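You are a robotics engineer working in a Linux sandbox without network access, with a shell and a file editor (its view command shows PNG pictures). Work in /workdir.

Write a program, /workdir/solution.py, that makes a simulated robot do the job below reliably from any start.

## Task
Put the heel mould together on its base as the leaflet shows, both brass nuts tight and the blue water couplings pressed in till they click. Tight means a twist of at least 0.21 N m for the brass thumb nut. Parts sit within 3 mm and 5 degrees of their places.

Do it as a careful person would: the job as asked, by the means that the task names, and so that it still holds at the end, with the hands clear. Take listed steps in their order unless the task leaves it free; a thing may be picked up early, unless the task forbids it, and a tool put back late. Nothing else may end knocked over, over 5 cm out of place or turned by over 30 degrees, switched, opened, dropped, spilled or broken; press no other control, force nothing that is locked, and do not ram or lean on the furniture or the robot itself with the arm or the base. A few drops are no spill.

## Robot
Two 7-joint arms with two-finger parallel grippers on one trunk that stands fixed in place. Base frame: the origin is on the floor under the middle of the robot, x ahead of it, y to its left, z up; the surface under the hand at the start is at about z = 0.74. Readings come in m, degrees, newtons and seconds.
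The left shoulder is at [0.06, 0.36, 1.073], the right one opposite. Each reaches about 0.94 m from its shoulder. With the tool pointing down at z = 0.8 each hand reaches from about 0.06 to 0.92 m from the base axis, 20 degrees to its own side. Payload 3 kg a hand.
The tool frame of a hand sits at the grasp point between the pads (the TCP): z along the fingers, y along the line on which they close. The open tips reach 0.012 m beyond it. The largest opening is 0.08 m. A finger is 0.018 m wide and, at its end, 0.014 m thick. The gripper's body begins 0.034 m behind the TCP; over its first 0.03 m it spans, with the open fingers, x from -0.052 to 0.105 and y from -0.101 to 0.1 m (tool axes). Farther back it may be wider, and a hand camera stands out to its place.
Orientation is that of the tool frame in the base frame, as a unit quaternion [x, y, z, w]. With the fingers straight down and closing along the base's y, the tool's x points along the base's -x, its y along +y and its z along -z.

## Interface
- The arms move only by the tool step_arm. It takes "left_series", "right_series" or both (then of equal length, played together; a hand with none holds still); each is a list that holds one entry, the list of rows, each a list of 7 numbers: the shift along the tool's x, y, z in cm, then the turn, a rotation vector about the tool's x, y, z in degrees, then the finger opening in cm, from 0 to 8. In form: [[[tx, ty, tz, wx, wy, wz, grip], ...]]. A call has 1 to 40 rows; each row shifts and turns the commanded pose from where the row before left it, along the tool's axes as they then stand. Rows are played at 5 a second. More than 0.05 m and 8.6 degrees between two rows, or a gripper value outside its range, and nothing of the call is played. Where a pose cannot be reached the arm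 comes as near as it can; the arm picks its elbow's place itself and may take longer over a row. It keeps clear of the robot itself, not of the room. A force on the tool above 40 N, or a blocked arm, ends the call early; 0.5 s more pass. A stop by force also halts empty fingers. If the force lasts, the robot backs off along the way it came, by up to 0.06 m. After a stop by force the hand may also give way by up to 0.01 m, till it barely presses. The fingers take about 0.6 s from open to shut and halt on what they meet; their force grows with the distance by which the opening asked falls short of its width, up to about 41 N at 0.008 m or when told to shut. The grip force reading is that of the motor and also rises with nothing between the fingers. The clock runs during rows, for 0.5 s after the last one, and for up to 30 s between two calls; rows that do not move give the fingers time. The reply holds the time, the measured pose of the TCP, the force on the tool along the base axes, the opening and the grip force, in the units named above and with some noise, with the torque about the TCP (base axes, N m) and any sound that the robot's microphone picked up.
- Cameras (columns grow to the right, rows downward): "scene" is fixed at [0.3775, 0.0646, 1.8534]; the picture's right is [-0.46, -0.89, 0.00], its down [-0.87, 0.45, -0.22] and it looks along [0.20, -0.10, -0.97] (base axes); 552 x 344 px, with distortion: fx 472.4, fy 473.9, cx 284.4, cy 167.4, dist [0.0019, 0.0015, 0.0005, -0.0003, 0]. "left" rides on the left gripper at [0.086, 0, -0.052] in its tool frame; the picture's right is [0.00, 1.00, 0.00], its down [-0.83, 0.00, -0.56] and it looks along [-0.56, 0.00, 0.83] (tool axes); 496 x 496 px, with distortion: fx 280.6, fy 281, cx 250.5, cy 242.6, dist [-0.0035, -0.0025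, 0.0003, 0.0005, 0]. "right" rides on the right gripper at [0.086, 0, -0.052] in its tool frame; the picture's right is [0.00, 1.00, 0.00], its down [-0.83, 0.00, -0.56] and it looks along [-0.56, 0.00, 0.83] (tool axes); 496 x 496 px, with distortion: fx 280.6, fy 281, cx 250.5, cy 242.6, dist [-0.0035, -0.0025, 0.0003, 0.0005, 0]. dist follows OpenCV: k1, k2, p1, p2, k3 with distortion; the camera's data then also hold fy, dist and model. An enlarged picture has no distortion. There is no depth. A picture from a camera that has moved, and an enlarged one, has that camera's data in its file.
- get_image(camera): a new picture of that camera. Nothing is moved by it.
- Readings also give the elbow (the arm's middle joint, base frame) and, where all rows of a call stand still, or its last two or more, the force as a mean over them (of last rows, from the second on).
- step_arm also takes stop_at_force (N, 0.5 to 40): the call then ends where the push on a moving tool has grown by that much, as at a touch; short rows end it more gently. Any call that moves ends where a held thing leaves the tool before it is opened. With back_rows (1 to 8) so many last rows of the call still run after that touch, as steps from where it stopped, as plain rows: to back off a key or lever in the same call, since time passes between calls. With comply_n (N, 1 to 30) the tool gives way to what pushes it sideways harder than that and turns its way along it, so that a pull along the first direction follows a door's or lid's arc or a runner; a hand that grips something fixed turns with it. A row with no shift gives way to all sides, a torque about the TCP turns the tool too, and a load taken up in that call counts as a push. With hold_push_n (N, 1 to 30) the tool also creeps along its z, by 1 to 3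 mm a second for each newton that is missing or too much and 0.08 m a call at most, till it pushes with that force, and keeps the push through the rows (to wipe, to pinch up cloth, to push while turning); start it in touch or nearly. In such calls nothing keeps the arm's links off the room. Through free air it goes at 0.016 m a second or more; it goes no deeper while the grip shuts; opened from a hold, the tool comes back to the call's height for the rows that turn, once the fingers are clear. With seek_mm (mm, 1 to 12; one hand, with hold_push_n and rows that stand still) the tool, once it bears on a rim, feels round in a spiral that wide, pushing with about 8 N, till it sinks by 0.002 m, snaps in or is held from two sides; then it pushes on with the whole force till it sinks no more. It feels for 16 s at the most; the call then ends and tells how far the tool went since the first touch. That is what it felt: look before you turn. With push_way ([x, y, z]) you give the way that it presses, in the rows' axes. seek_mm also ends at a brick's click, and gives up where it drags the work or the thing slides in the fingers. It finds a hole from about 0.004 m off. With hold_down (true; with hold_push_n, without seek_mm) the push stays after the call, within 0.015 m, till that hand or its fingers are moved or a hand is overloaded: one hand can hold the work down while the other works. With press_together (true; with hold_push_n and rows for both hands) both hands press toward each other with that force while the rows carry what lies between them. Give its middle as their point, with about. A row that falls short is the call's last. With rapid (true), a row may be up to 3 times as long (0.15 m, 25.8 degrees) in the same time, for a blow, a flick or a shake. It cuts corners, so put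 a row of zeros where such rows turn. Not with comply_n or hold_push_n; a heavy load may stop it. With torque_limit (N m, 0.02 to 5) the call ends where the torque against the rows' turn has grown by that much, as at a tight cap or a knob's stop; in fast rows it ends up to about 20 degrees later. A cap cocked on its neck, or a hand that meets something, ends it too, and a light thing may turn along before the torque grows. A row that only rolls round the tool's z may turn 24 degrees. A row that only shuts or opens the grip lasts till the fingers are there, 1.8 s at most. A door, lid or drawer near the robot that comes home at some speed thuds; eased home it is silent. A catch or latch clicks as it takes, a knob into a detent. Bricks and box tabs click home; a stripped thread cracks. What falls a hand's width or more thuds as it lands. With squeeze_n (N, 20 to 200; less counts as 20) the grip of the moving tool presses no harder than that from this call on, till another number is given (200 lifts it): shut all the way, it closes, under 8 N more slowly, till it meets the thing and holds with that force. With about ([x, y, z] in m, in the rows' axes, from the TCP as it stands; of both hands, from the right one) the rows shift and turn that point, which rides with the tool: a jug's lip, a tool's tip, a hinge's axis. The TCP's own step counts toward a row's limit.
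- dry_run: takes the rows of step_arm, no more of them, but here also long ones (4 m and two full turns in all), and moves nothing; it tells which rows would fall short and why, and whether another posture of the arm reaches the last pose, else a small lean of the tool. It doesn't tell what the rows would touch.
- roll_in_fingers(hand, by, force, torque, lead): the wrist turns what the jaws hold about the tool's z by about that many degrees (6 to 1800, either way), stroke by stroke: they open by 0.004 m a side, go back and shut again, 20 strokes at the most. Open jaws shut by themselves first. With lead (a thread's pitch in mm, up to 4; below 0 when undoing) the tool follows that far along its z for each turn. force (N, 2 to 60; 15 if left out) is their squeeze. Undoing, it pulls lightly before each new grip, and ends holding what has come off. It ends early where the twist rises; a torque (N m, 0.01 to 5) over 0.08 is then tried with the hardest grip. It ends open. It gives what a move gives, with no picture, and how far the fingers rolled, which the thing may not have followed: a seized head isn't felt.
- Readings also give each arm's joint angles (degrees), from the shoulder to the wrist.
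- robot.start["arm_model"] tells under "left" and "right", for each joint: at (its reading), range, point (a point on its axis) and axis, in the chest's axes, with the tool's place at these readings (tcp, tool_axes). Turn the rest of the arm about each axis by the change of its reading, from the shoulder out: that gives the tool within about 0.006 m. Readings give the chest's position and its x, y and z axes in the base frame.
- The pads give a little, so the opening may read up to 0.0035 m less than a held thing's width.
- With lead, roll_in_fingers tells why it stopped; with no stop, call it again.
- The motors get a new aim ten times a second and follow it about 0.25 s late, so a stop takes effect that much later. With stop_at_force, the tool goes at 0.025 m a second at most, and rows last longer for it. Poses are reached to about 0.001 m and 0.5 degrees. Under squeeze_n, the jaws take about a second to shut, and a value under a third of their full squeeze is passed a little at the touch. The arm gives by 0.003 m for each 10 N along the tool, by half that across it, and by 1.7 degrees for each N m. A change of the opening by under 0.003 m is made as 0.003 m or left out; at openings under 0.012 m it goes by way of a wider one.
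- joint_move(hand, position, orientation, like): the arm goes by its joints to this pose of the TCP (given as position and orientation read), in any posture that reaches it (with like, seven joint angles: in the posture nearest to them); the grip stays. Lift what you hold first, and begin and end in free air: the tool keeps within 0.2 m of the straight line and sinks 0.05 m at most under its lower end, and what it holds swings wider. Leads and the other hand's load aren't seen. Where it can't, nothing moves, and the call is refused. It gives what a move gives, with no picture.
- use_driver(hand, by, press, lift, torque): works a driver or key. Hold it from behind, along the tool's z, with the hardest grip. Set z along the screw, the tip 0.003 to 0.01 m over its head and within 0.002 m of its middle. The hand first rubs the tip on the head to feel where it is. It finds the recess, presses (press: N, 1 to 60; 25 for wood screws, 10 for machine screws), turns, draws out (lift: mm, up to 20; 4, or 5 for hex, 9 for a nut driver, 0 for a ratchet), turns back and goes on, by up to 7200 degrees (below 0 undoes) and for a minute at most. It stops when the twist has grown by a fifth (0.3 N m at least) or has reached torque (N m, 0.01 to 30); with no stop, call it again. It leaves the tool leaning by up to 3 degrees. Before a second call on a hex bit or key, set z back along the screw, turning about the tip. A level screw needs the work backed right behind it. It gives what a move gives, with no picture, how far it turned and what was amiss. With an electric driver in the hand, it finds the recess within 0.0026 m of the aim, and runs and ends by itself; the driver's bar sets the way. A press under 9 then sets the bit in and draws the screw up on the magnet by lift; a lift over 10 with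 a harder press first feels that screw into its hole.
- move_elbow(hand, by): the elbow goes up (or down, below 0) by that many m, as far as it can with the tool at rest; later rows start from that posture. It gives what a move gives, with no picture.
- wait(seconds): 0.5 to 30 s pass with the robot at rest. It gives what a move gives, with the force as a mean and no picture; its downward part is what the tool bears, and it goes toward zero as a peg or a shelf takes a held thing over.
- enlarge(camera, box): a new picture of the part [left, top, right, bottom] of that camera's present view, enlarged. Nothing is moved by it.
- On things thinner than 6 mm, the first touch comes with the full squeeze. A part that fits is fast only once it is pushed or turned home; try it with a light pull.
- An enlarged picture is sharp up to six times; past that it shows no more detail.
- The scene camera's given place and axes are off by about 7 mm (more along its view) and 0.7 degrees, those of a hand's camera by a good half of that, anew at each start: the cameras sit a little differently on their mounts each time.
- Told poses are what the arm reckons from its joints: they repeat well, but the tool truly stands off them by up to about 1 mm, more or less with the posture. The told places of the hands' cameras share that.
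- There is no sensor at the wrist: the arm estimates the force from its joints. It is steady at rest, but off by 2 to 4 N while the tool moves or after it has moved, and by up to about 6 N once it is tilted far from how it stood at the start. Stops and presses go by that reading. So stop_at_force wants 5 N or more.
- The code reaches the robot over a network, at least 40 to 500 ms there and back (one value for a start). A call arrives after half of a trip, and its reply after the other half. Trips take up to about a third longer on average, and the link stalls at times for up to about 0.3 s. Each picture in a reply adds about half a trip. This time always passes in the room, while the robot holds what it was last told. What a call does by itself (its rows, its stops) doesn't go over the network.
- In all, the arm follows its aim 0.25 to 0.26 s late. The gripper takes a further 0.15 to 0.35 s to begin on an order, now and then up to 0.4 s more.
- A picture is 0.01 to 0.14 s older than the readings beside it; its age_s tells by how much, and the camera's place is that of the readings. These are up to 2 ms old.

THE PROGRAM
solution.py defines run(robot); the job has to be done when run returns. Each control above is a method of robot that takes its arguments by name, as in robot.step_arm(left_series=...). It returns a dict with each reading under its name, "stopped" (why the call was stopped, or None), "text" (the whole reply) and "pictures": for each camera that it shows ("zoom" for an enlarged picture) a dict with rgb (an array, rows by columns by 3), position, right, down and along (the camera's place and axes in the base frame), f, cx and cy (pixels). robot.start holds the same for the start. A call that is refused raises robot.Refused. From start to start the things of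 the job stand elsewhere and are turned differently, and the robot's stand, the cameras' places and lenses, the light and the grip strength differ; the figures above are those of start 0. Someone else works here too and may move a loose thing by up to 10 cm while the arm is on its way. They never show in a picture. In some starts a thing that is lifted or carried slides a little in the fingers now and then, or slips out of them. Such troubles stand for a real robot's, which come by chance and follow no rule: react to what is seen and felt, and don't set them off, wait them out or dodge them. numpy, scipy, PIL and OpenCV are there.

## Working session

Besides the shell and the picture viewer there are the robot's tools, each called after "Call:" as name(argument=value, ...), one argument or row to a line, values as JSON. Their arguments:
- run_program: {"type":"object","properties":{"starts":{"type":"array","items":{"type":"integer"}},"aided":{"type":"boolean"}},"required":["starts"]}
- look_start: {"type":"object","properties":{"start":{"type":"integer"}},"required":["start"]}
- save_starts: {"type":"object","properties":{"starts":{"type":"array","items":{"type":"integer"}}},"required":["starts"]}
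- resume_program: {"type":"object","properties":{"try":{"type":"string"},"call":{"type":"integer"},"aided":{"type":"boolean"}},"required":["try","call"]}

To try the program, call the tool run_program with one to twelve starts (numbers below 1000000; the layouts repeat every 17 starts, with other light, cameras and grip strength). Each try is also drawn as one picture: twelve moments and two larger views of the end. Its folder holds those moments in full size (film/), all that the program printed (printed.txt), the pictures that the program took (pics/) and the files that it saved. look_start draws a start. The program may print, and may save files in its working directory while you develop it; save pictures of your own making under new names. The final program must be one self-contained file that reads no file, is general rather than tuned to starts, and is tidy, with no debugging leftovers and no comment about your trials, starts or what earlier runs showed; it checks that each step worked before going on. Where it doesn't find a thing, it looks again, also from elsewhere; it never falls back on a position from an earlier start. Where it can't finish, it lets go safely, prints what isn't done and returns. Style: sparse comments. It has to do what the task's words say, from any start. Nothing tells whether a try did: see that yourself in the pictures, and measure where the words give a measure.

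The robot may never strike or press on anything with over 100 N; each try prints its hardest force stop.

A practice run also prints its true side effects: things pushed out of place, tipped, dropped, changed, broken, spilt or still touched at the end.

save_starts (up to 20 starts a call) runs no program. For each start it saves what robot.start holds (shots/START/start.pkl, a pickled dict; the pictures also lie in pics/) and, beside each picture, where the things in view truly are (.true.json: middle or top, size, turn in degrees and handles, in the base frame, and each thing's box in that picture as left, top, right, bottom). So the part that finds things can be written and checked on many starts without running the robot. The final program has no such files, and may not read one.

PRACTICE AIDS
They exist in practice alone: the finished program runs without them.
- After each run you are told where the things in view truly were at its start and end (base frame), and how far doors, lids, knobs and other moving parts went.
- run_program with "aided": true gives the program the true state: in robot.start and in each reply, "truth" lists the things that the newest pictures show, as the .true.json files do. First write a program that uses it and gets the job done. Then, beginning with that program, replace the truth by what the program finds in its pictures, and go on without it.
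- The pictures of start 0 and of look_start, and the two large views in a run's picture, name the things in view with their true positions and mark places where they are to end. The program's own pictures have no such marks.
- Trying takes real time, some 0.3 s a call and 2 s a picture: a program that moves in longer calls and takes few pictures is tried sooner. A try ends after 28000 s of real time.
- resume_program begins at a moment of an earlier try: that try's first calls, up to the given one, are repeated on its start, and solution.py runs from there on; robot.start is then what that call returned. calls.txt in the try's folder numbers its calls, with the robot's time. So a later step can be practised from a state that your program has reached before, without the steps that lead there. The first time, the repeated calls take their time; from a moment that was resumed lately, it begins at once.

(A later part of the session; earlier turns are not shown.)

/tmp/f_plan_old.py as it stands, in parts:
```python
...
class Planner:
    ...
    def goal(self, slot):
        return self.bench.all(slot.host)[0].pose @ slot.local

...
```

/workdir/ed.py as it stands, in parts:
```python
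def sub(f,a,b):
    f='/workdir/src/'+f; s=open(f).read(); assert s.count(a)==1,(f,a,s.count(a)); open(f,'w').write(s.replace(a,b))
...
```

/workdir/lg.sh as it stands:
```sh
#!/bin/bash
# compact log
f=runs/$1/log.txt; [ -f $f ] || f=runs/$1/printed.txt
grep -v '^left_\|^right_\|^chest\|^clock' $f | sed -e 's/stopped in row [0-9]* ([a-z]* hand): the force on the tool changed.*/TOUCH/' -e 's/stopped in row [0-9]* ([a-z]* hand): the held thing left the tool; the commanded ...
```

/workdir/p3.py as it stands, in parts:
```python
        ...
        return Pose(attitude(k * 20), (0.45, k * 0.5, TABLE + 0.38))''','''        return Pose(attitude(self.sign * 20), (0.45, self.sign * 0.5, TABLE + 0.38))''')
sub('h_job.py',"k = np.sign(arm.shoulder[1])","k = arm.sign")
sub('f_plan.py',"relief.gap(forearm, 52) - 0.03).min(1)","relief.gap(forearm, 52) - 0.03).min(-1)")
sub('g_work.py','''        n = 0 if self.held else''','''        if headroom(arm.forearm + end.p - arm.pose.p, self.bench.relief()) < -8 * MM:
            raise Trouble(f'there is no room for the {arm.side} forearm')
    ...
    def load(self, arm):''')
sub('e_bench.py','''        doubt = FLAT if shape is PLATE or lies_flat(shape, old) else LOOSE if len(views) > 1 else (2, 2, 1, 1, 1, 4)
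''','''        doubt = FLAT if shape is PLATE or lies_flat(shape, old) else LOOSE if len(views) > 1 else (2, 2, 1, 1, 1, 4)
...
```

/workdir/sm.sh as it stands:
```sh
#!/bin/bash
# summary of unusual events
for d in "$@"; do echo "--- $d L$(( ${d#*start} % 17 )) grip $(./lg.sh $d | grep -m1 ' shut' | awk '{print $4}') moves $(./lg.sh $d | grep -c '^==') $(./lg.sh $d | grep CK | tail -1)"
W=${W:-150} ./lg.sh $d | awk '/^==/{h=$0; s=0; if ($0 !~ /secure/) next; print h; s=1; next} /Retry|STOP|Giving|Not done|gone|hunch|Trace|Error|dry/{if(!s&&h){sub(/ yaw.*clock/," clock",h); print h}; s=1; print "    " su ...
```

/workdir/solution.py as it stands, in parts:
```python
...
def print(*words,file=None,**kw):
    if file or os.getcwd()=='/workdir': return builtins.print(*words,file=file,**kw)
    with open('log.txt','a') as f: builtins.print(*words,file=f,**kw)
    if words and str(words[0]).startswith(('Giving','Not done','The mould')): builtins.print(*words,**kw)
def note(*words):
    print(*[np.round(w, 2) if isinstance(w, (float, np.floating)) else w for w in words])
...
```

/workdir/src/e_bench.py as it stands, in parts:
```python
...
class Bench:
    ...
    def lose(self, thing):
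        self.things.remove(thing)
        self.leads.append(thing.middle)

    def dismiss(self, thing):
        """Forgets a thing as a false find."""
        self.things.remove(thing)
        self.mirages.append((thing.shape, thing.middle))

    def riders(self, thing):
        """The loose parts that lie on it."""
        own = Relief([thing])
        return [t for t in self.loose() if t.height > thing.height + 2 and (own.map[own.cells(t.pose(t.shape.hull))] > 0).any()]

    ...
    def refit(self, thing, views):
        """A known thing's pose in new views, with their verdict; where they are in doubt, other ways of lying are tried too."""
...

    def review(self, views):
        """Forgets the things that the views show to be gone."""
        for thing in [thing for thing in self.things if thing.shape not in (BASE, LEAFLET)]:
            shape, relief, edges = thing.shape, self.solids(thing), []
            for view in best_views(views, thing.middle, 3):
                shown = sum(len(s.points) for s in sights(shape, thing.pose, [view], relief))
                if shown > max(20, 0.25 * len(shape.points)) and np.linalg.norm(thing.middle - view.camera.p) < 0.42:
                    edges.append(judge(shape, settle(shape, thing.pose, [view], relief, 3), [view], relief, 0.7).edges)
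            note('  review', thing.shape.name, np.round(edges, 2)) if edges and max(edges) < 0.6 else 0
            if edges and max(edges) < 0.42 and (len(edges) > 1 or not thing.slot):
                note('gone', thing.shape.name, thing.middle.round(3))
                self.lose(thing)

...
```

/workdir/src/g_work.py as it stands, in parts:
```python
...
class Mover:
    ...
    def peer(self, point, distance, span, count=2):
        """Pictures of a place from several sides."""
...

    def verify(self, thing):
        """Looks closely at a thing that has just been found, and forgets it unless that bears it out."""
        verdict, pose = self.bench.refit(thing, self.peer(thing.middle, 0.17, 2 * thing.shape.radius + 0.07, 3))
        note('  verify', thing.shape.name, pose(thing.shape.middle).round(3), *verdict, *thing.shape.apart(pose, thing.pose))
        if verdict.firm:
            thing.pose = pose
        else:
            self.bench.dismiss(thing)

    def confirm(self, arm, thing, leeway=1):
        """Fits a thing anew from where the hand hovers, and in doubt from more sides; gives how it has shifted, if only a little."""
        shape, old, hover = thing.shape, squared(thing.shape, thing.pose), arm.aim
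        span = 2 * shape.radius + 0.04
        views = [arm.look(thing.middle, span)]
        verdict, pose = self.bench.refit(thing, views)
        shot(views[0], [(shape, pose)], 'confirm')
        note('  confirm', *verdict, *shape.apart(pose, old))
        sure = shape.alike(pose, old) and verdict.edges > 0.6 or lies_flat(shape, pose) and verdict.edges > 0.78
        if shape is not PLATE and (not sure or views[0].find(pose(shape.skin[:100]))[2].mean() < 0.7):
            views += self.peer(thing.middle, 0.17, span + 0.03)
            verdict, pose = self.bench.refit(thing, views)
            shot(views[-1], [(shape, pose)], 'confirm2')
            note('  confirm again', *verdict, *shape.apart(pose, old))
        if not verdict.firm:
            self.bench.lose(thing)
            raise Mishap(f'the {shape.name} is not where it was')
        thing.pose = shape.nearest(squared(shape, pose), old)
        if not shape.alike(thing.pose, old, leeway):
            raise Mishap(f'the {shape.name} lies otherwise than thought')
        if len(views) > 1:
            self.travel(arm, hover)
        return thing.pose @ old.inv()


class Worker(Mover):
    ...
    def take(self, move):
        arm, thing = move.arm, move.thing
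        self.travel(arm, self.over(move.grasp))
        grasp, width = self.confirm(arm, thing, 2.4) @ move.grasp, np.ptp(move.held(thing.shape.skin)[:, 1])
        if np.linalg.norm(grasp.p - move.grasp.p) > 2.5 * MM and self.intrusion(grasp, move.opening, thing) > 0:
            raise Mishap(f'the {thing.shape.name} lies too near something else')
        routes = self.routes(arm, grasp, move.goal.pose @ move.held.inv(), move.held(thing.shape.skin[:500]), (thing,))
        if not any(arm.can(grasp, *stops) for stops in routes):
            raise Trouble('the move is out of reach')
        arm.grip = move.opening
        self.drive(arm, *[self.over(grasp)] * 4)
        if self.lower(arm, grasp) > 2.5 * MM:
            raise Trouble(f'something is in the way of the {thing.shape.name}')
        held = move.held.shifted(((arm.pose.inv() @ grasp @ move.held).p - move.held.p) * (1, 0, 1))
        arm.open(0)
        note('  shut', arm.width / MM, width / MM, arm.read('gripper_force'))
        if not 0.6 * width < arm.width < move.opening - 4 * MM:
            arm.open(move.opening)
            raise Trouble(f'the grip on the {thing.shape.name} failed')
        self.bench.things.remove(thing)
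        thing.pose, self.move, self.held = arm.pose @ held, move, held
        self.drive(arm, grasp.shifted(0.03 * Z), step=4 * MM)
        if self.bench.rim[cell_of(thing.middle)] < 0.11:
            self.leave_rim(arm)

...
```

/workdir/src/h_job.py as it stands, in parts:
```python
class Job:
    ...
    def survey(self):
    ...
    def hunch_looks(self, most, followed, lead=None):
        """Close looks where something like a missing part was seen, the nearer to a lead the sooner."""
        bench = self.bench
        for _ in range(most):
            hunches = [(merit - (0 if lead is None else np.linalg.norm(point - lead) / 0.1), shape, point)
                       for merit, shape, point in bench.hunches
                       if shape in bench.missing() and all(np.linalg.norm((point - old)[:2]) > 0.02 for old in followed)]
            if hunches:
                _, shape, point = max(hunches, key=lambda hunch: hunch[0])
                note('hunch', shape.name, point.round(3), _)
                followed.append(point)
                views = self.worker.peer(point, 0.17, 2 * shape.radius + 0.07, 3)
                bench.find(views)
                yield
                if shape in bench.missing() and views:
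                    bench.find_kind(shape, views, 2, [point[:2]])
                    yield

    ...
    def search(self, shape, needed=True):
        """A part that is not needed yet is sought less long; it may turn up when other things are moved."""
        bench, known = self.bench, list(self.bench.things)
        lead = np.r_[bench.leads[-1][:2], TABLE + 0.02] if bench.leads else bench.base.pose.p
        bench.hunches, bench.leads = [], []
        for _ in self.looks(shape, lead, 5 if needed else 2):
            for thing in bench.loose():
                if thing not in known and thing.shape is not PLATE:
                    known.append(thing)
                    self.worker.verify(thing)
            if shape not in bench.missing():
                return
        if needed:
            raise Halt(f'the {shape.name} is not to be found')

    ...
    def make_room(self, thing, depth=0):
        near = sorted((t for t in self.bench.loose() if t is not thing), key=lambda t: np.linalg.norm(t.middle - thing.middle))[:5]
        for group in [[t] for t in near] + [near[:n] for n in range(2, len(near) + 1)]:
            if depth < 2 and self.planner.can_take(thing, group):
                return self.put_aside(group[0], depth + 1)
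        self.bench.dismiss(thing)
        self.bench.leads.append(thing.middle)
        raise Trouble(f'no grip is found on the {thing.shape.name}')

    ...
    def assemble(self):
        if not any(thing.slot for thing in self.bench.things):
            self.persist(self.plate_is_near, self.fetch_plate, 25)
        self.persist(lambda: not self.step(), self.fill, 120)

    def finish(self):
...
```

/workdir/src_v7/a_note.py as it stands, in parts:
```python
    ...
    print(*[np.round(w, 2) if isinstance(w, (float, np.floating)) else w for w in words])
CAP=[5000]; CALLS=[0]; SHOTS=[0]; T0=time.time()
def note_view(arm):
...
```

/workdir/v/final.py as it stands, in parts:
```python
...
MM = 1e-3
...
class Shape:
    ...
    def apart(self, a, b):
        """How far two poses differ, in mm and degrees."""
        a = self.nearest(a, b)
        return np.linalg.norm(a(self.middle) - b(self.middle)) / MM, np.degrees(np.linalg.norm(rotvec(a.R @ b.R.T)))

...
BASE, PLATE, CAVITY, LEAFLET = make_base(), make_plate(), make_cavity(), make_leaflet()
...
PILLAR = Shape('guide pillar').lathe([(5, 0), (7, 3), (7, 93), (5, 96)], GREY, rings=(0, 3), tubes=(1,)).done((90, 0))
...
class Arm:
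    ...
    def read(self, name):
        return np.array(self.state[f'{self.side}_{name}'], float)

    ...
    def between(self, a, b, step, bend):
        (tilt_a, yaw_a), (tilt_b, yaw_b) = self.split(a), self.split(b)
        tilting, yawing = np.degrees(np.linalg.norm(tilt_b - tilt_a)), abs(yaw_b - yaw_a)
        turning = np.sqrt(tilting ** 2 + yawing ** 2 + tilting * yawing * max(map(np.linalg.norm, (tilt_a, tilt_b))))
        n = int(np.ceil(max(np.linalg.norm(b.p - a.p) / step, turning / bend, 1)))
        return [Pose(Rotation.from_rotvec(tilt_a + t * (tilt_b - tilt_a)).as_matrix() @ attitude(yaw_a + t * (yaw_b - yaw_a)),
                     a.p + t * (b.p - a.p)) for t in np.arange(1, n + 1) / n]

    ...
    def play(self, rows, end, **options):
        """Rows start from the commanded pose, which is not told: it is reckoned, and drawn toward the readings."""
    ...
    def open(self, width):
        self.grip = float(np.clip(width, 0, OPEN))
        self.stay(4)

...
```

View /workdir/v/b.png

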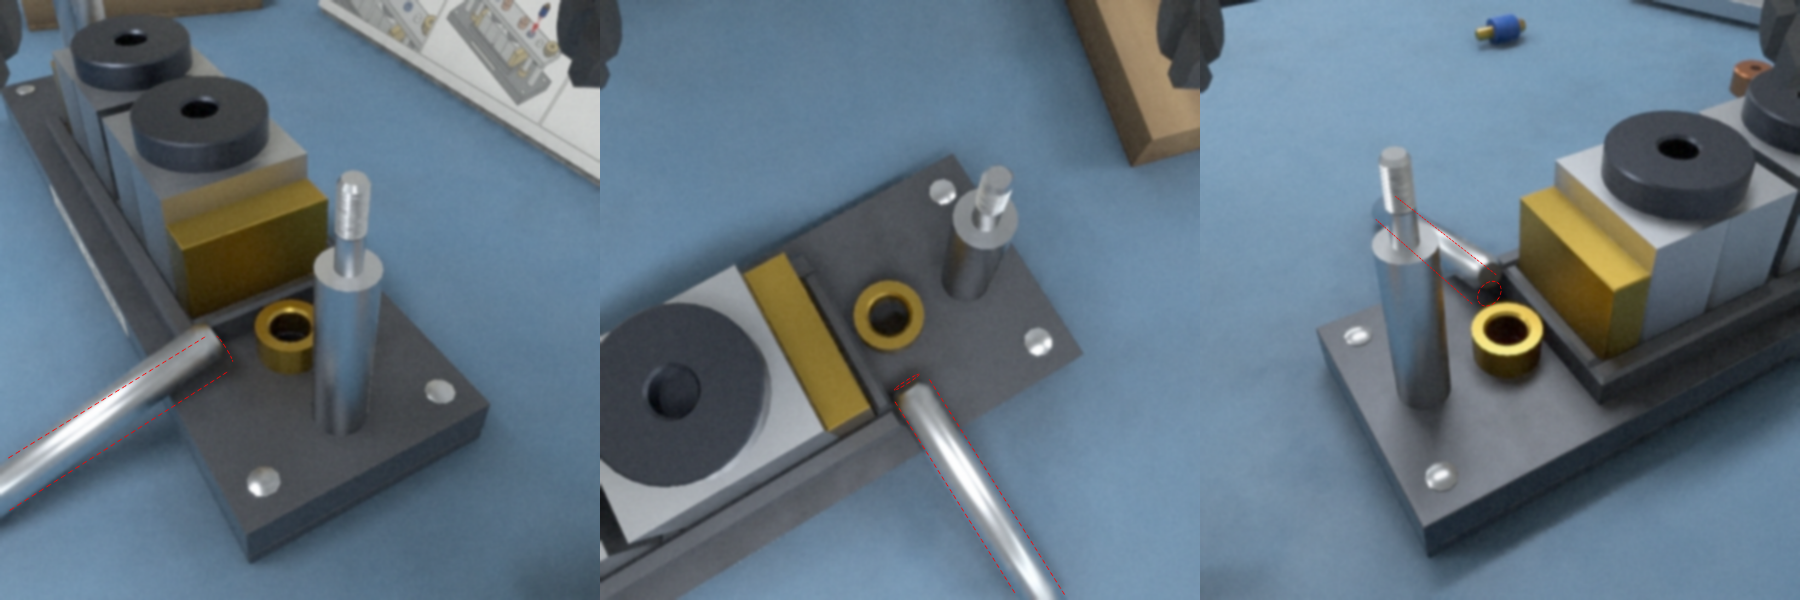

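```bash
cd /workdir; cat > /tmp/e.py <<'EOF'
from ed import *
between('g_work.py', "    def verify(self, thing):", "    def confirm(", '''    def close_views(self, shape, point):
        return self.peer(point, 0.17, 2 * shape.radius + 0.07, 3)

''')
between('e_bench.py', "    def dismiss(self, thing):", "    def riders(", '''    def doubt(self, thing):
        """Forgets a thing that may never have been there."""
        self.mirages.append((thing.shape, thing.middle))
        self.lose(thing)

''')
sub('e_bench.py', "    def review(self, views):", '''    def verify(self, thing, views):
        """Keeps a new find only if close views of it bear it out."""
        verdict, pose = self.refit(thing, views)
        note('  verify', thing.shape.name, pose(thing.shape.middle).round(3), *verdict, *thing.shape.apart(pose, thing.pose))
        if verdict.firm:
            thing.pose = pose
        else:
            self.mirages.append((thing.shape, thing.middle))
            self.things.remove(thing)

    def review(self, views):''')
sub('h_job.py', """        self.bench.dismiss(thing)
        self.bench.leads.append(thing.middle)
""", """        self.bench.doubt(thing)
""")
sub('h_job.py', "self.worker.peer(point, 0.17, 2 * shape.radius + 0.07, 3)", "self.worker.close_views(shape, point)")
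sub('h_job.py', "self.worker.verify(thing)", "bench.verify(thing, self.worker.close_views(thing.shape, thing.middle))")
sub('g_work.py', """        if not 0.6 * width < arm.width < move.opening - 4 * MM:
""", """        if not 0.6 * width < arm.width < move.opening - 4 * MM:
            if arm.width < 3 * MM:
                self.bench.doubt(thing)
""")
EOF
PYTHONPATH=. python3 /tmp/e.py
cat > e10.py <<'EOF'


def run(robot):
    import random
    job = Job(robot); W = job.worker; play = Arm.play; seen = []; count = collections.Counter()
    def dropping(arm, rows, end, **options):
        if W.held and W.move.thing.shape is not PLATE and not options and np.abs(np.array(rows)[:, :2]).sum() > 8 and not any(m is W.move for m in seen):
            seen.append(W.move); shape = W.move.thing.shape
            moving = np.flatnonzero(np.linalg.norm(np.array(rows)[:, :2], axis=1) > 0.3)
            if W.move.goal.slot and not count[shape] and sum(count.values()) < 5 and len(moving) and random.random() < (0.45 if shape is PILLAR else 0.1 if shape is CAVITY else 0.25):
                count[shape] += 1
                k = int(moving[0] + min(1, random.uniform(0.15, 1.25)) * (moving[-1] + 2 - moving[0]))
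                w = min(8, arm.width * 100 + 1.5)
                rows = rows[:k] + [r[:6] + [w] for r in rows[k:k + 1]] + [[0] * 6 + [w]] * 3 + [[0] * 6 + [0.0]] * 5
                reply = play(arm, rows, end); arm.aim = arm.pose
                note('INJECT Retry', shape.name, arm.pose.p.round(3), arm.width, arm.state['clock'])
                return reply
        return play(arm, rows, end, **options)
    Arm.play = dropping
    try:
        job.survey()
        job.assemble()
    except (Trouble, Halt) as trouble:
        print('Giving up:', trouble)
    job.finish()
EOF
./build.sh e10.py; sed -i 's/^CAP=\[5000\]/CAP=[4200]/' solution.py; python3 -c "import ast;ast.parse(open('solution.py').read())"; python3 final.py v/final.py; python3 -m pyflakes v/final.py 2>&1 | head; python3 sim.py 025_start68 | tail -2
```

```text
python3.13: No module named pyflakes
water coupling [0.508 0.162] 89 > ([0.45, -0.02], 89) l 5.0 yaw -36 lean 8 z 17.9 op43 > yaw -6 lean 8 z 17.9 2s
OK 27 20s plate [0.73  0.012] 0 > ([0.32, -0.24], 0) l 4.4 yaw -
```

Call:
run_program(
  starts=[86,88,90,92,95,98,101,102],
  aided=true,
)

```text
start 86: the program ran to its end; ended at 3226 s after 1686 calls; force stops 2, the hardest at 40 N; side effects: none; picture: runs/035_start86/film.png
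truly, at the start (base frame, m): mould cover plate middle [0.826, 0.101, 0.748], turned -90.0 degrees; core pin middle [0.575, 0.068, 0.758], turned -100.0 degrees; cavity block middle [0.489, 0.31, 0.766], turned -134.0 degrees; cavity block middle [0.775, 0.305, 0.766], turned 63.0 degrees; brass locking block middle [0.5, 0.233, 0.761], turned -124.0 degrees; seat core middle [0.602, 0.322, 0.748], turned -170.0 degrees; guide pillar middle [0.807, 0.419, 0.792], turned -74.0 degrees; copper sprue bush middle [0.751, 0.193, 0.756], turned -45.0 degrees; core pin middle [0.473, 0.046, 0.758], turned 115.0 degrees; cavity block middle [0.47, -0.025, 0.766], turned 83.0 degrees; cavity block middle [0.903, -0.254, 0.766], turned 97.0 degrees; brass locking block middle [0.608, 0.019, 0.761], turned 119.0 degrees; seat core middle [0.601, -0.102, 0.748], turned -89.0 degrees; guide pillar middle [0.826, -0.116, 0.792], turned -103.0 degrees; copper sprue bush middle [0.563, -0.246, 0.756], turned 158.0 degrees; brass thumb nut middle [0.585, 0.219, 0.749], turned 100.0 degrees
truly, at the end (base frame, m): mould cover plate middle [0.416, -0.322, 0.748], turned -75.0 degrees; core pin middle [0.685, 0.138, 0.764], turned -100.0 degrees; cavity block middle [0.685, 0.123, 0.786], turned -90.0 degrees; cavity block middle [0.685, 0.088, 0.786], turned 90.0 degrees; brass locking block middle [0.685, 0.174, 0.781], turned -90.0 degrees; seat core middle [0.602, 0.322, 0.748], turned -170.0 degrees; guide pillar middle [0.807, 0.419, 0.792], turned -74.0 degrees; copper sprue bush middle [0.392, -0.12, 0.756], turned 134.0 degrees; core pin middle [0.685, 0.073, 0.764], turned 115.0 degrees; cavity block middle [0.685, 0.152, 0.786], turned 90.0 degrees; cavity block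 middle [0.685, 0.059, 0.786], turned -90.0 degrees; brass locking block middle [0.608, 0.019, 0.761], turned 119.0 degrees; seat core middle [0.601, -0.102, 0.748], turned -89.0 degrees; guide pillar middle [0.826, -0.116, 0.792], turned -103.0 degrees; copper sprue bush middle [0.563, -0.246, 0.756], turned 158.0 degrees; brass thumb nut middle [0.585, 0.219, 0.749], turned 100.0 degrees
Giving up: too many tries
Not done: locking block at +69 mm, locking block at -69 mm, seat core at +32 mm, seat core at -32 mm, guide pillar at +96 mm, guide pillar at -96 mm, cover plate, thumb nut at +128 mm, thumb nut at -128 mm, sprue bush at +32 mm, sprue bush at -32 mm, water coupling at +64 mm, water coupling at -64 mm

start 88: the program ran to its end; ended at 2942 s after 1703 calls; force stops 0; side effects: none; picture: runs/035_start88/film.png
truly, at the start (base frame, m): mould cover plate middle [0.815, 0.008, 0.748], turned -93.0 degrees; core pin middle [0.561, -0.031, 0.758], turned -137.0 degrees; cavity block middle [0.425, 0.291, 0.766], turned -131.0 degrees; cavity block middle [0.573, 0.119, 0.766], turned -79.0 degrees; brass locking block middle [0.47, 0.126, 0.761], turned 15.0 degrees; seat core middle [0.579, 0.037, 0.748], turned 137.0 degrees; guide pillar middle [0.876, 0.312, 0.792], turned -69.0 degrees; copper sprue bush middle [0.789, 0.21, 0.756], turned 166.0 degrees; core pin middle [0.608, -0.06, 0.758], turned 156.0 degrees; cavity block middle [0.478, -0.019, 0.766], turned -145.0 degrees; cavity block middle [0.58, -0.195, 0.766], turned 133.0 degrees; brass locking block middle [0.749, -0.065, 0.761], turned 14.0 degrees; seat core middle [0.547, -0.096, 0.748], turned 167.0 degrees; guide pillar middle [0.835, -0.255, 0.792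], turned -87.0 degrees; copper sprue bush middle [0.841, -0.348, 0.756], turned 107.0 degrees; brass thumb nut middle [0.462, -0.189, 0.749], turned 135.0 degrees
truly, at the end (base frame, m): mould cover plate middle [0.416, -0.387, 0.748], turned 45.0 degrees; core pin middle [0.685, 0.038, 0.764], turned -137.0 degrees; cavity block middle [0.685, 0.052, 0.786], turned 90.0 degrees; cavity block middle [0.685, -0.042, 0.786], turned -90.0 degrees; brass locking block middle [0.685, 0.073, 0.781], turned 90.0 degrees; seat core middle [0.612, 0.039, 0.748], turned 135.0 degrees; guide pillar middle [0.876, 0.312, 0.792], turned -69.0 degrees; copper sprue bush middle [0.789, 0.21, 0.756], turned 166.0 degrees; core pin middle [0.685, -0.027, 0.764], turned 156.0 degrees; cavity block middle [0.685, 0.023, 0.786], turned -90.0 degrees; cavity block middle [0.685, -0.012, 0.786], turned 90.0 degrees; brass locking block middle [0.685, -0.064, 0.781], turned -90.0 degrees; seat core middle [0.684, -0.027, 0.815], turned -32.0 degrees; guide pillar middle [0.835, -0.255, 0.792], turned -87.0 degrees; copper sprue bush middle [0.841, -0.348, 0.756], turned 107.0 degrees; brass thumb nut middle [0.462, -0.189, 0.749], turned 135.0 degrees
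Giving up: too many tries
Not done: seat core at +32 mm, seat core at -32 mm, guide pillar at +96 mm, guide pillar at -96 mm, cover plate, thumb nut at +128 mm, thumb nut at -128 mm, sprue bush at +32 mm, sprue bush at -32 mm, water coupling at +64 mm, water coupling at -64 mm

start 90: the program ran to its end; ended at 2070 s after 927 calls; force stops 1, the hardest at 40 N; side effects: none; picture: runs/035_start90/film.png
truly, at the start (base frame, m): mould cover plate middle [0.772, -0.116, 0.748], turned -87.0 degrees; core pin middle [0.547, -0.097, 0.758], turned 161.0 degrees; cavity block middle [0.487, -0.03, 0.766], turned -82.0 degrees; cavity block middle [0.419, -0.117, 0.766], turned 109.0 degrees; brass locking block middle [0.556, 0.058, 0.761], turned -78.0 degrees; seat core middle [0.454, 0.049, 0.748], turned -152.0 degrees; guide pillar middle [0.695, 0.169, 0.792], turned -90.0 degrees; copper sprue bush middle [0.856, 0.133, 0.756], turned -9.0 degrees; core pin middle [0.678, 0.097, 0.758], turned -26.0 degrees; cavity block middle [0.425, -0.335, 0.766], turned -27.0 degrees; cavity block middle [0.506, -0.339, 0.766], turned -45.0 degrees; brass locking block middle [0.701, -0.292, 0.761], turned 157.0 degrees; seat core middle [0.504, -0.206, 0.748], turned -34.0 degrees; guide pillar middle [0.705, -0.468, 0.792], turned -110.0 degrees; copper sprue bush middle [0.564, -0.338, 0.756], turned 90.0 degrees; brass thumb nut middle [0.79, 0.109, 0.749], turned -74.0 degrees
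truly, at the end (base frame, m): mould cover plate middle [0.634, -0.146, 0.831], turned -90.0 degrees; cavity block middle [0.635, -0.127, 0.786], turned -90.0 degrees; cavity block middle [0.635, -0.098, 0.786], turned 90.0 degrees; brass locking block middle [0.635, -0.213, 0.781], turned -90.0 degrees; seat core middle [0.634, -0.113, 0.815], turned -152.0 degrees; guide pillar middle [0.635, -0.049, 0.794], turned -34.0 degrees; copper sprue bush middle [0.634, -0.178, 0.832], turned -55.0 degrees; core pin middle [0.635, -0.178, 0.764], turned -79.0 degrees; cavity block middle [0.635, -0.192, 0.786], turned -90.0 degrees; cavity block middle [0.635, -0.163, 0.786], turned 90.0 degrees; brass locking block middle [0.635, -0.077, 0.781], turned 90.0 degrees; seat core middle [0.635, -0.178, 0.815], turned -139.0 degrees; guide pillar middle [0.635, -0.241, 0.794], turned -144.0 degrees; copper sprue bush middle [0.634, -0.114, 0.832], turned 118.0 degrees; brass thumb nut middle [0.635, -0.017, 0.845], turned -103.0 degrees; water coupling middle [0.634, -0.082, 0.846], turned 60.0 degrees
The mould is assembled.

start 92: the program ran to its end; ended at 2268 s after 1059 calls; force stops 0; side effects: none; picture: runs/035_start92/film.png
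truly, at the start (base frame, m): mould cover plate middle [0.773, -0.176, 0.748], turned -89.0 degrees; core pin middle [0.523, 0.012, 0.758], turned -83.0 degrees; cavity block middle [0.449, -0.073, 0.766], turned 99.0 degrees; cavity block middle [0.368, -0.008, 0.766], turned -8.0 degrees; brass locking block middle [0.891, 0.145, 0.761], turned 94.0 degrees; seat core middle [0.522, 0.124, 0.748], turned -99.0 degrees; guide pillar middle [0.753, 0.182, 0.792], turned -90.0 degrees; copper sprue bush middle [0.694, -0.098, 0.756], turned 60.0 degrees; core pin middle [0.371, -0.208, 0.758], turned -80.0 degrees; cavity block middle [0.536, -0.303, 0.766], turned 145.0 degrees; cavity block middle [0.907, -0.435, 0.766], turned 73.0 degrees; brass locking block middle [0.475, -0.375, 0.761], turned 27.0 degrees; seat core middle [0.504, -0.161, 0.748], turned 16.0 degrees; guide pillar middle [0.81, -0.443, 0.792], turned -91.0 degrees; copper sprue bush middle [0.712, -0.281, 0.756], turned -78.0 degrees; brass thumb nut middle [0.646, 0.057, 0.749], turned -128.0 degrees
truly, at the end (base frame, m): mould cover plate middle [0.289, -0.123, 0.748], turned 95.0 degrees; core pin middle [0.616, -0.102, 0.768], turned -180.0 degrees; cavity block middle [0.449, -0.073, 0.766], turned 99.0 degrees; cavity block middle [0.368, -0.008, 0.766], turned -8.0 degrees; brass locking block middle [0.891, 0.145, 0.761], turned 94.0 degrees; seat core middle [0.522, 0.124, 0.748], turned -99.0 degrees; guide pillar middle [0.753, 0.182, 0.792], turned -90.0 degrees; copper sprue bush middle [0.376, 0.099, 0.756], turned -104.0 degrees; core pin middle [0.635, -0.113, 0.764], turned 116.0 degrees; cavity block middle [0.536, -0.303, 0.766], turned 145.0 degrees; cavity block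 middle [0.907, -0.435, 0.766], turned 73.0 degrees; brass locking block middle [0.475, -0.375, 0.761], turned 27.0 degrees; seat core middle [0.504, -0.161, 0.748], turned 16.0 degrees; guide pillar middle [0.81, -0.443, 0.792], turned -91.0 degrees; copper sprue bush middle [0.452, 0.051, 0.756], turned -48.0 degrees; brass thumb nut middle [0.646, 0.057, 0.749], turned -128.0 degrees
Giving up: the core pin is not to be found
Not done: core pin at -32 mm, cavity block at +18 mm, cavity block at -18 mm, cavity block at +47 mm, cavity block at -47 mm, locking block at +69 mm, locking block at -69 mm, seat core at +32 mm, seat core at -32 mm, guide pillar at +96 mm, guide pillar at -96 mm, cover plate, thumb nut at +128 mm, thumb nut at -128 mm, sprue bush at +32 mm, sprue bush at -32 mm, water coupling at +64 mm, water coupling at -64 mm

start 95: the program ran to its end; ended at 2466 s after 996 calls; force stops 0; side effects: none; picture: runs/035_start95/film.png
truly, at the start (base frame, m): mould cover plate middle [0.759, -0.021, 0.748], turned -91.0 degrees; core pin middle [0.608, -0.301, 0.758], turned 5.0 degrees; cavity block middle [0.532, -0.04, 0.766], turned -66.0 degrees; cavity block middle [0.379, 0.2, 0.766], turned 43.0 degrees; brass locking block middle [0.504, -0.146, 0.761], turned -166.0 degrees; seat core middle [0.463, 0.143, 0.748], turned 64.0 degrees; guide pillar middle [0.772, 0.196, 0.792], turned -107.0 degrees; copper sprue bush middle [0.54, 0.069, 0.756], turned -90.0 degrees; core pin middle [0.698, 0.035, 0.758], turned 3.0 degrees; cavity block middle [0.446, -0.197, 0.766], turned -177.0 degrees; cavity block middle [0.756, -0.215, 0.766], turned -84.0 degrees; brass locking block middle [0.381, -0.17, 0.761], turned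 166.0 degrees; seat core middle [0.58, -0.373, 0.748], turned -97.0 degrees; guide pillar middle [0.777, -0.317, 0.792], turned -104.0 degrees; copper sprue bush middle [0.766, -0.38, 0.756], turned -12.0 degrees; brass thumb nut middle [0.793, 0.296, 0.749], turned 50.0 degrees
truly, at the end (base frame, m): mould cover plate middle [0.636, -0.045, 0.831], turned -90.0 degrees; cavity block middle [0.635, -0.027, 0.786], turned -90.0 degrees; cavity block middle [0.635, 0.002, 0.786], turned 90.0 degrees; brass locking block middle [0.635, -0.113, 0.781], turned 90.0 degrees; seat core middle [0.635, -0.012, 0.815], turned 64.0 degrees; guide pillar middle [0.635, 0.051, 0.794], turned 16.0 degrees; copper sprue bush middle [0.636, -0.078, 0.832], turned 56.0 degrees; core pin middle [0.635, -0.077, 0.764], turned 3.0 degrees; cavity block middle [0.635, -0.092, 0.786], turned -90.0 degrees; cavity block middle [0.635, -0.062, 0.786], turned 90.0 degrees; brass locking block middle [0.635, 0.023, 0.781], turned -90.0 degrees; seat core middle [0.635, -0.077, 0.815], turned -113.0 degrees; guide pillar middle [0.635, -0.141, 0.794], turned -108.0 degrees; copper sprue bush middle [0.636, -0.012, 0.832], turned -40.0 degrees; brass thumb nut middle [0.635, 0.083, 0.845], turned -26.0 degrees; water coupling middle [0.636, -0.109, 0.846], turned -49.0 degrees
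The mould is assembled.

start 98: the program ran to its end; ended at 2903 s after 1694 calls; force stops 0; side effects: none; picture: runs/035_start98/film.png
truly, at the start (base frame, m): mould cover plate middle [0.739, 0.106, 0.748], turned -84.0 degrees; core pin middle [0.623, 0.38, 0.758], turned 86.0 degrees; cavity block middle [0.655, 0.246, 0.766], turned -92.0 degrees; cavity block middle [0.354, 0.262, 0.766], turned 74.0 degrees; brass locking block middle [0.752, 0.286, 0.761], turned -102.0 degrees; seat core middle [0.513, 0.228, 0.748], turned 28.0 degrees; guide pillar middle [0.675, 0.306, 0.792], turned -87.0 degrees; copper sprue bush middle [0.458, 0.331, 0.756], turned 45.0 degrees; core pin middle [0.424, 0.001, 0.758], turned 162.0 degrees; cavity block middle [0.481, -0.13, 0.766], turned -124.0 degrees; cavity block middle [0.742, -0.159, 0.766], turned -162.0 degrees; brass locking block middle [0.44, -0.196, 0.761], turned 72.0 degrees; seat core middle [0.427, -0.28, 0.748], turned -73.0 degrees; guide pillar middle [0.668, -0.228, 0.792], turned -64.0 degrees; copper sprue bush middle [0.522, -0.065, 0.756], turned 122.0 degrees; brass thumb nut middle [0.542, 0.027, 0.749], turned -116.0 degrees
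truly, at the end (base frame, m): mould cover plate middle [0.351, 0.051, 0.748], turned -144.0 degrees; core pin middle [0.635, 0.087, 0.764], turned 119.0 degrees; cavity block middle [0.635, 0.073, 0.786], turned -90.0 degrees; cavity block middle [0.635, 0.102, 0.786], turned 90.0 degrees; brass locking block middle [0.635, -0.014, 0.781], turned -90.0 degrees; seat core middle [0.513, 0.228, 0.748], turned 28.0 degrees; guide pillar middle [0.675, 0.306, 0.792], turned -87.0 degrees; copper sprue bush middle [0.458, 0.331, 0.756], turned 45.0 degrees; core pin middle [0.635, 0.023, 0.764], turned 165.0 degrees; cavity block middle [0.635, 0.037, 0.786], turned 90.0 degrees; cavity block middle [0.635, 0.008, 0.786], turned -90.0 degrees; brass locking block middle [0.635, 0.123, 0.781], turned 90.0 degrees; seat core middle [0.427, -0.28, 0.748], turned -73.0 degrees; guide pillar middle [0.668, -0.228, 0.792], turned -64.0 degrees; copper sprue bush middle [0.522, -0.065, 0.756], turned 122.0 degrees; brass thumb nut middle [0.519, 0.004, 0.749], turned -115.0 degrees
Giving up: too many tries
Not done: locking block at -69 mm, seat core at +32 mm, seat core at -32 mm, guide pillar at +96 mm, guide pillar at -96 mm, cover plate, thumb nut at +128 mm, thumb nut at -128 mm, sprue bush at +32 mm, sprue bush at -32 mm, water coupling at +64 mm, water coupling at -64 mm

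start 101: the program ran to its end; ended at 1682 s after 855 calls; force stops 0; side effects: none; picture: runs/035_start101/film.png
truly, at the start (base frame, m): mould cover plate middle [0.819, 0.064, 0.748], turned -89.0 degrees; core pin middle [0.578, -0.009, 0.758], turned -102.0 degrees; cavity block middle [0.464, 0.355, 0.766], turned -110.0 degrees; cavity block middle [0.498, 0.197, 0.766], turned 75.0 degrees; brass locking block middle [0.525, 0.274, 0.761], turned 72.0 degrees; seat core middle [0.478, 0.033, 0.748], turned -170.0 degrees; guide pillar middle [0.863, 0.346, 0.792], turned -82.0 degrees; copper sprue bush middle [0.603, 0.326, 0.756], turned 154.0 degrees; core pin middle [0.536, -0.089, 0.758], turned 119.0 degrees; cavity block middle [0.559, -0.148, 0.766], turned 88.0 degrees; cavity block middle [0.843, -0.306, 0.766], turned -102.0 degrees; brass locking block middle [0.651, -0.289, 0.761], turned -118.0 degrees; seat core middle [0.431, -0.054, 0.748], turned -2.0 degrees; guide pillar middle [0.841, -0.215, 0.792], turned -85.0 degrees; copper sprue bush middle [0.505, -0.236, 0.756], turned 38.0 degrees; brass thumb nut middle [0.581, 0.158, 0.749], turned -114.0 degrees
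truly, at the end (base frame, m): mould cover plate middle [0.342, 0.094, 0.748], turned 75.0 degrees; core pin middle [0.685, 0.087, 0.764], turned -103.0 degrees; cavity block middle [0.464, 0.355, 0.766], turned -110.0 degrees; cavity block middle [0.498, 0.197, 0.766], turned 75.0 degrees; brass locking block middle [0.525, 0.274, 0.761], turned 72.0 degrees; seat core middle [0.478, 0.033, 0.748], turned -170.0 degrees; guide pillar middle [0.863, 0.346, 0.792], turned -82.0 degrees; copper sprue bush middle [0.603, 0.326, 0.756], turned 154.0 degrees; core pin middle [0.666, 0.012, 0.768], turned 2.0 degrees; cavity block middle [0.559, -0.148, 0.766], turned 88.0 degrees; cavity block middle [0.843, -0.306, 0.766], turned -102.0 degrees; brass locking block middle [0.651, -0.289, 0.761], turned -118.0 degrees; seat core middle [0.431, -0.054, 0.748], turned -2.0 degrees; guide pillar middle [0.841, -0.215, 0.792], turned -85.0 degrees; copper sprue bush middle [0.505, -0.236, 0.756], turned 38.0 degrees; brass thumb nut middle [0.581, 0.158, 0.749], turned -114.0 degrees
Giving up: the core pin is not to be found
Not done: core pin at -32 mm, cavity block at +18 mm, cavity block at -18 mm, cavity block at +47 mm, cavity block at -47 mm, locking block at +69 mm, locking block at -69 mm, seat core at +32 mm, seat core at -32 mm, guide pillar at +96 mm, guide pillar at -96 mm, cover plate, thumb nut at +128 mm, thumb nut at -128 mm, sprue bush at +32 mm, sprue bush at -32 mm, water coupling at +64 mm, water coupling at -64 mm

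start 102: the program ran to its end; ended at 2613 s after 1124 calls; force stops 1, the hardest at 40 N; side effects: none; picture: runs/035_start102/film.png
truly, at the start (base frame, m): mould cover plate middle [0.778, 0.012, 0.748], turned -87.0 degrees; core pin middle [0.53, 0.297, 0.758], turned -72.0 degrees; cavity block middle [0.441, 0.255, 0.766], turned -45.0 degrees; cavity block middle [0.607, 0.206, 0.766], turned 114.0 degrees; brass locking block middle [0.701, 0.085, 0.761], turned 149.0 degrees; seat core middle [0.526, -0.12, 0.748], turned -84.0 degrees; guide pillar middle [0.762, 0.305, 0.792], turned -80.0 degrees; copper sprue bush middle [0.545, 0.106, 0.756], turned 67.0 degrees; core pin middle [0.717, -0.061, 0.758], turned -55.0 degrees; cavity block middle [0.55, -0.224, 0.766], turned -36.0 degrees; cavity block middle [0.499, -0.319, 0.766], turned -139.0 degrees; brass locking block middle [0.701, -0.193, 0.761], turned 58.0 degrees; seat core middle [0.465, -0.203, 0.748], turned 34.0 degrees; guide pillar middle [0.765, -0.275, 0.792], turned -90.0 degrees; copper sprue bush middle [0.803, -0.337, 0.756], turned 126.0 degrees; brass thumb nut middle [0.418, 0.126, 0.749], turned -39.0 degrees
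truly, at the end (base frame, m): mould cover plate middle [0.323, -0.242, 0.748], turned -60.0 degrees; core pin middle [0.635, 0.038, 0.764], turned -79.0 degrees; cavity block middle [0.441, 0.255, 0.766], turned -45.0 degrees; cavity block middle [0.635, -0.013, 0.786], turned 89.0 degrees; brass locking block middle [0.356, 0.04, 0.761], turned 119.0 degrees; seat core middle [0.526, -0.12, 0.748], turned -84.0 degrees; guide pillar middle [0.762, 0.305, 0.792], turned -80.0 degrees; copper sprue bush middle [0.545, 0.106, 0.756], turned 67.0 degrees; core pin middle [0.635, -0.027, 0.764], turned 39.0 degrees; cavity block middle [0.626, 0.032, 0.798], turned -144.0 degrees; cavity block middle [0.499, -0.319, 0.766], turned -139.0 degrees; brass locking block middle [0.701, -0.193, 0.761], turned 58.0 degrees; seat core middle [0.465, -0.203, 0.748], turned 34.0 degrees; guide pillar middle [0.765, -0.275, 0.792], turned -90.0 degrees; copper sprue bush middle [0.803, -0.337, 0.756], turned 126.0 degrees; brass thumb nut middle [0.418, 0.126, 0.749], turned -39.0 degrees
Giving up: the core pin is not to be found
Not done: core pin at +32 mm, cavity block at +18 mm, cavity block at +47 mm, cavity block at -47 mm, locking block at +69 mm, locking block at -69 mm, seat core at +32 mm, seat core at -32 mm, guide pillar at +96 mm, guide pillar at -96 mm, cover plate, thumb nut at +128 mm, thumb nut at -128 mm, sprue bush at +32 mm, sprue bush at -32 mm, water coupling at +64 mm, water coupling at -64 mm
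```

```bash
cd /workdir; for s in 86 88 98; do N=14 W=130 ./sm.sh 035_start$s; ./lg.sh 035_start$s | grep Retrying | sort | uniq -c | sort -rn | head -4; done
```

```text
--- 035_start86 L1 grip 36.0 moves 124 CK ck_3218.1.pkl real 3443
== locking block [0.501 0.234 0.761] to locking block at +69 mm left 2.51 clock 684
    INJECT Retry locking block [0.685 0.183 0.898] 0.0 709.4
    Retrying: the locking block slipped out
== secure locking block at +69 mm 0.0 0
     STOP stopped in row 4 (left hand): the force on the tool passed its limit at 40 N (the readings are from after the stop); the com
    Retrying: the left hand was stopped in row 4 (left hand): the force on the tool passed its limit at 40 N (the readings are from af
== secure locking block at +69 mm 0.0 1
    Retrying: the locking block does not sit right
== secure locking block at +69 mm 0.0 0
    Retrying: the locking block does not sit right
== secure locking block at +69 mm 0.07 0
    Retrying: the locking block does not sit right
== secure locking block at +69 mm 0.04 0
    Retrying: the locking block does not sit right
    109 Retrying: the locking block does not sit right
      1 Retrying: the locking block slipped out
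      1 Retrying: the left hand was stopped in row 4 (left hand): the force on the tool passed its limit at 40 N (the readings are from after the stop); the commanded pose is now
      1 Retrying: the left hand was stopped in row 3 (left hand): the force on the tool passed its limit at 40 N (the readings are from after the stop); the commanded pose is now
--- 035_start88 L3 grip 41.4 moves 118 CK ck_2934.4.pkl real 4504
== cavity block [0.478 -0.018 0.766] to cavity block at +18 mm left 0.54 clock 426.
    Retrying: the cavity block is not where it was
== cavity block [0.413 -0.009 0.766] to cavity block at +18 mm left 0.77 clock 489
    INJECT Retry cavity block [0.607 0.013 0.897] 0.0 520.8
    Retrying: the cavity block slipped out
== locking block [0.395 -0.096 0.761] to locking block at -69 mm right 2.78 clock 73
    INJECT Retry locking block [0.665 -0.073 0.897] 0.0 770.7
    Retrying: the locking block slipped out
== locking block [0.849 -0.175 0.747] to [0.392 -0.093 0.747] right 53.84 clock 824
    Retrying: something is in the way of the locking block
== locking block [0.393 -0.071 0.747] to [0.394 -0.072 0.74 ] right 7.33 clock 88
     STOP SLIP 0.02 [0.396 -0.063 0.855] heard: thud | hardest press of base, trunk or arm so far: 32 N
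    Retrying: the locking block slipped out
== seat core [0.579 0.037 0.749] to seat core at +32 mm left 0.3 clock 1030.8
     97 Retrying: the seat core does not sit right
      2 Retrying: the seat core slipped out
      2 Retrying: the locking block slipped out
      1 Retrying: the cavity block slipped out
--- 035_start98 L13 grip 34.5 moves 118 CK ck_2898.2.pkl real 3809
== cavity block [0.741 -0.158 0.766] to cavity block at -18 mm right 1.11 clock 270.
    INJECT Retry cavity block [0.636 0.038 0.907] 0.0 300.4
    Retrying: the cavity block slipped out
    gone thumb nut [0.541 0.028 0.75 ]
    gone thumb nut [0.533 0.082 0.749]
    gone water coupling [0.444 0.217 0.749]
    hunch cavity block [0.569 0.052 0.766] 3.25
== locking block [0.416 -0.059 0.761] to locking block at -69 mm right 2.5 clock 942.9
    INJECT Retry locking block [0.634 -0.021 0.896] 0.0 969.6
    Retrying: the locking block slipped out
== secure locking block at -69 mm 0.0 0
    Retrying: the locking block does not sit right
== secure locking block at -69 mm 0.58 0
    Retrying: the locking block does not sit right
    105 Retrying: the locking block does not sit right
      1 Retrying: the locking block slipped out
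      1 Retrying: the cavity block slipped out
```

```bash
cd /workdir; for s in 86 98; do W=140 ./lg.sh 035_start$s | awk '/INJECT Retry locking/{p=1} p' | grep -v ' no \|review\|large\|CK' | head -19; echo; done;  W=140 ./lg.sh 035_start88 | awk '/clock 1030.8/{p=1} p' | grep -v ' no \|review\|large\|CK' | head -60
```

```text
INJECT Retry locking block [0.685 0.183 0.898] 0.0 709.4
Retrying: the locking block slipped out
found locking block [0.6853 0.1743 0.7805] 0 0.8 0.97 10.69 0.19 1
found locking block [0.6853 0.1743 0.7805] 0 0.8 0.97 10.69 0.19 1
 verify locking block [0.686 0.174 0.782] 0.88 0.97 12.07 1.36 1.31
== secure locking block at +69 mm 0.0 0
 lower [-0.2 0.2 9. ] [-1.4 1.3 1.1] TOUCH
 push [0.1 -0.2 -0.1] [-7.2 2. 16.5] [-0.28 0.08 0.12] None 
 push [0. 0. 0.] [-4.1 2. 15.3] [-0.25 0.06 0.12] None 
 push [-0.1 0. 0. ] [-0.2 0.5 14.5] [-0.27 0.05 0.13] None 
 STOP stopped in row 4 (left hand): the force on the tool passed its limit at 40 N (the readings are from after the stop); the commanded pos
Retrying: the left hand was stopped in row 4 (left hand): the force on the tool passed its limit at 40 N (the readings are from after the st
== secure locking block at +69 mm 0.0 1
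 lower [-0.3 -0.4 9.1] [-1.9 1.5 -0.8] TOUCH
 push [0.2 -0.1 -0.1] [-8. 4. 13.6] [-0.25 -0.16 0.02] None 
 push [0. 0.1 -0.1] [-4. 1.3 15.4] [-0.31 -0.16 0.04] None 
 push [-0.1 0. 0. ] [-1.4 1.6 14.7] [-0.3 -0.16 0.05] None 
 s042 seated [0.92 0.83 0.82] [0.2 -0.9 -0.1] False
Retrying: the locking block does not sit right

INJECT Retry locking block [0.634 -0.021 0.896] 0.0 969.6
Retrying: the locking block slipped out
found locking block [0.6339 -0.0146 0.7905] 1 0.65 0.58 4.08 0.02 1
 elbow left 23.79
 elbow now 19.68 [0.1 0. 0.1]
 unwind left True 30.0 [34. -37. -45. 136. -27. 74. 23.]
 verify locking block [0.634 -0.014 0.783] 0.82 0.91 9.97 7.58 1.23
== secure locking block at -69 mm 0.0 0
 lower [-0.5 -1. 10.1] [1.4 1.5 2.3] TOUCH
 push [0. -0.2 -0.1] [-1.9 3.1 16.3] [-0.07 0.24 0.18] None 
 push [0. 0.2 0. ] [-0.1 1.5 15.4] [-0.09 0.22 0.18] None 
 s043 seated [0.84 0.78 0.81] [-0.1 -0.5 0.6] False
Retrying: the locking block does not sit right
== secure locking block at -69 mm 0.58 0
 lower [0.1 -0.2 10.2] [2.3 0.2 1.4] TOUCH
 push [0.2 -0.3 0. ] [-1.2 1.6 14.1] [0.02 0.32 0.17] None 
 s044 seated [0.82 0.78 0.79] [-0.1 -0.7 0.9] False
Retrying: the locking block does not sit right
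== secure locking block at -69 mm 0.87 0

== seat core [0.579 0.037 0.749] to seat core at +32 mm left 0.3 yaw 0 lean 0 z 19.5 > yaw 0 lean 0 z 86.1 clock 1030.8
 s055 confirm 0.93 0.88 14.71 0.96 0.01
 lower [-0. -0.4 0.4] [2.2 0.3 0.9] None hardest press of base, trunk or arm so far: 32 N
 shut 46.6 48.0 41.0
 STOP SLIP 0.0 [0.662 0.038 0.871] hardest press of base, trunk or arm so far: 32 N
Retrying: the seat core slipped out
 elbow left 21.89
 elbow now 7.61 [-0.1 -0.2 -0. ]
found seat core [0.6114 0.0387 0.7481] 0 0.73 0.94 10.9 0.04 0
 verify seat core [0.612 0.039 0.749] 0.86 0.97 13.96 0.61 0.02
== seat core [0.546 -0.095 0.749] to seat core at -32 mm right 0.66 yaw -165 lean 0 z 19.5 > yaw -0 lean 0 z 86.1 clock 1083.2
 s056 confirm 0.93 0.97 15.94 0.32 0.02
 lower [0.3 0.8 0.4] [0.5 -1.1 1.4] None hardest press of base, trunk or arm so far: 32 N
 shut 47.5 47.94 41.2
INJECT Retry seat core [0.684 -0.026 0.879] 0.0 1117.8
Retrying: the seat core slipped out
 elbow right 29.6
 elbow now 17.43 [-0.2 -0.2 -0.9]
 socket seat core [0.684 0.038 0.807] None None 0 0 -9
 socket seat core [0.684 -0.027 0.807] 1.62 -0.21 0.75 0.97 0.75
 verify seat core [0.685 -0.027 0.815] 0.87 0.98 14.23 1.16 1.54
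== secure seat core at -32 mm 0.0 0
 lower [0.2 -0.1 0.3] [-0.2 1.3 4.2] None hardest press of base, trunk or arm so far: 32 N
 push [0.5 -0.3 0. ] [-3.5 3.6 14.6] [0.08 0.23 0.14] None hardest press of base, trunk or arm so far: 32 N
 push [-0.1 0. 0.1] [0.4 0. 14.5] [0.06 0.23 0.13] None hardest press of base, trunk or arm so far: 32 N
 s057 seated [0.91 0.87 0.82] [-0.2 0. 0.4] False
Retrying: the seat core does not sit right
== secure seat core at -32 mm 0.4 0
 lower [-0.3 -0.2 0.6] [1.4 -2. 2.7] None hardest press of base, trunk or arm so far: 32 N
 push [0.4 -0.3 0. ] [-2.3 1.1 15. ] [0.32 0.4 0.09] None hardest press of base, trunk or arm so far: 32 N
 push [0.1 0. 0. ] [-2.1 0.7 15.1] [0.35 0.41 0.09] None hardest press of base, trunk or arm so far: 32 N
 s058 seated [0.91 0.87 0.83] [-0.2 0.3 0.3] False
Retrying: the seat core does not sit right
== secure seat core at -32 mm 0.33 0
 lower [0.1 -0.5 0.3] [1.1 -1. 3.1] None hardest press of base, trunk or arm so far: 32 N
 push [0.7 -0.7 0.1] [-2.6 1.3 15.1] [0.19 0.49 0.06] None hardest press of base, trunk or arm so far: 32 N
 push [0. 0. 0.] [-1.3 -0.7 14.8] [0.2 0.49 0.08] None hardest press of base, trunk or arm so far: 32 N
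 s059 seated [0.91 0.87 0.83] [-0. 0.2 0.1] False
Retrying: the seat core does not sit right
== secure seat core at -32 mm 0.14 0
 lower [0.4 0.3 0.6] [1.3 -0.8 4.1] None hardest press of base, trunk or arm so far: 32 N
 push [0.4 -0.3 -0.1] [-0.7 1.1 14.7] [0.1 0.47 0. ] None hardest press of base, trunk or arm so far: 32 N
 s060 seated [0.9 0.86 0.82] [0.1 -0.1 0.3] False
Retrying: the seat core does not sit right
== secure seat core at -32 mm 0.31 0
 lower [-0. 0.4 0.4] [-0.1 0.5 3.1] None hardest press of base, trunk or arm so far: 32 N
 push [1.1 -1. 0. ] [-3.9 2.9 14.6] [0.04 0.25 -0.01] None hardest press of base, trunk or arm so far: 32 N
 push [0. 0. 0.] [0. -0.4 15.3] [0.06 0.28 -0.01] None hardest press of base, trunk or arm so far: 32 N
 s061 seated [0.89 0.85 0.8 ] [-0.1 0. 0.3] False
Retrying: the seat core does not sit right
== secure seat core at -32 mm 0.27 0
 lower [-0.2 0.1 0.6] [-0.1 -0.1 4.3] None hardest press of base, trunk or arm so far: 32 N
 push [0.9 -0.6 -0.2] [-0.4 1.4 14.7] [0.32 0.33 0.02] None hardest press of base, trunk or arm so far: 32 N
 s062 seated [0.9 0.86 0.82] [-0. -0.1 0.2] False
Retrying: the seat core does not sit right
== secure seat core at -32 mm 0.25 0
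 lower [-0.2 -0.2 0.3] [-1.2 0.4 3.2] None hardest press of base, trunk or arm so far: 32 N
 push [1. -0.7 0. ] [-5.3 3. 15.2] [0.14 0.15 0.02] None hardest press of base, trunk or arm so far: 32 N
 push [-0.1 0. 0. ] [-1.7 -0.2 15.8] [0.15 0.13 0.04] None hardest press of base, trunk or arm so far: 32 N
 s063 seated [0.9 0.85 0.81] [-0.2 -0.2 0.3] False
```

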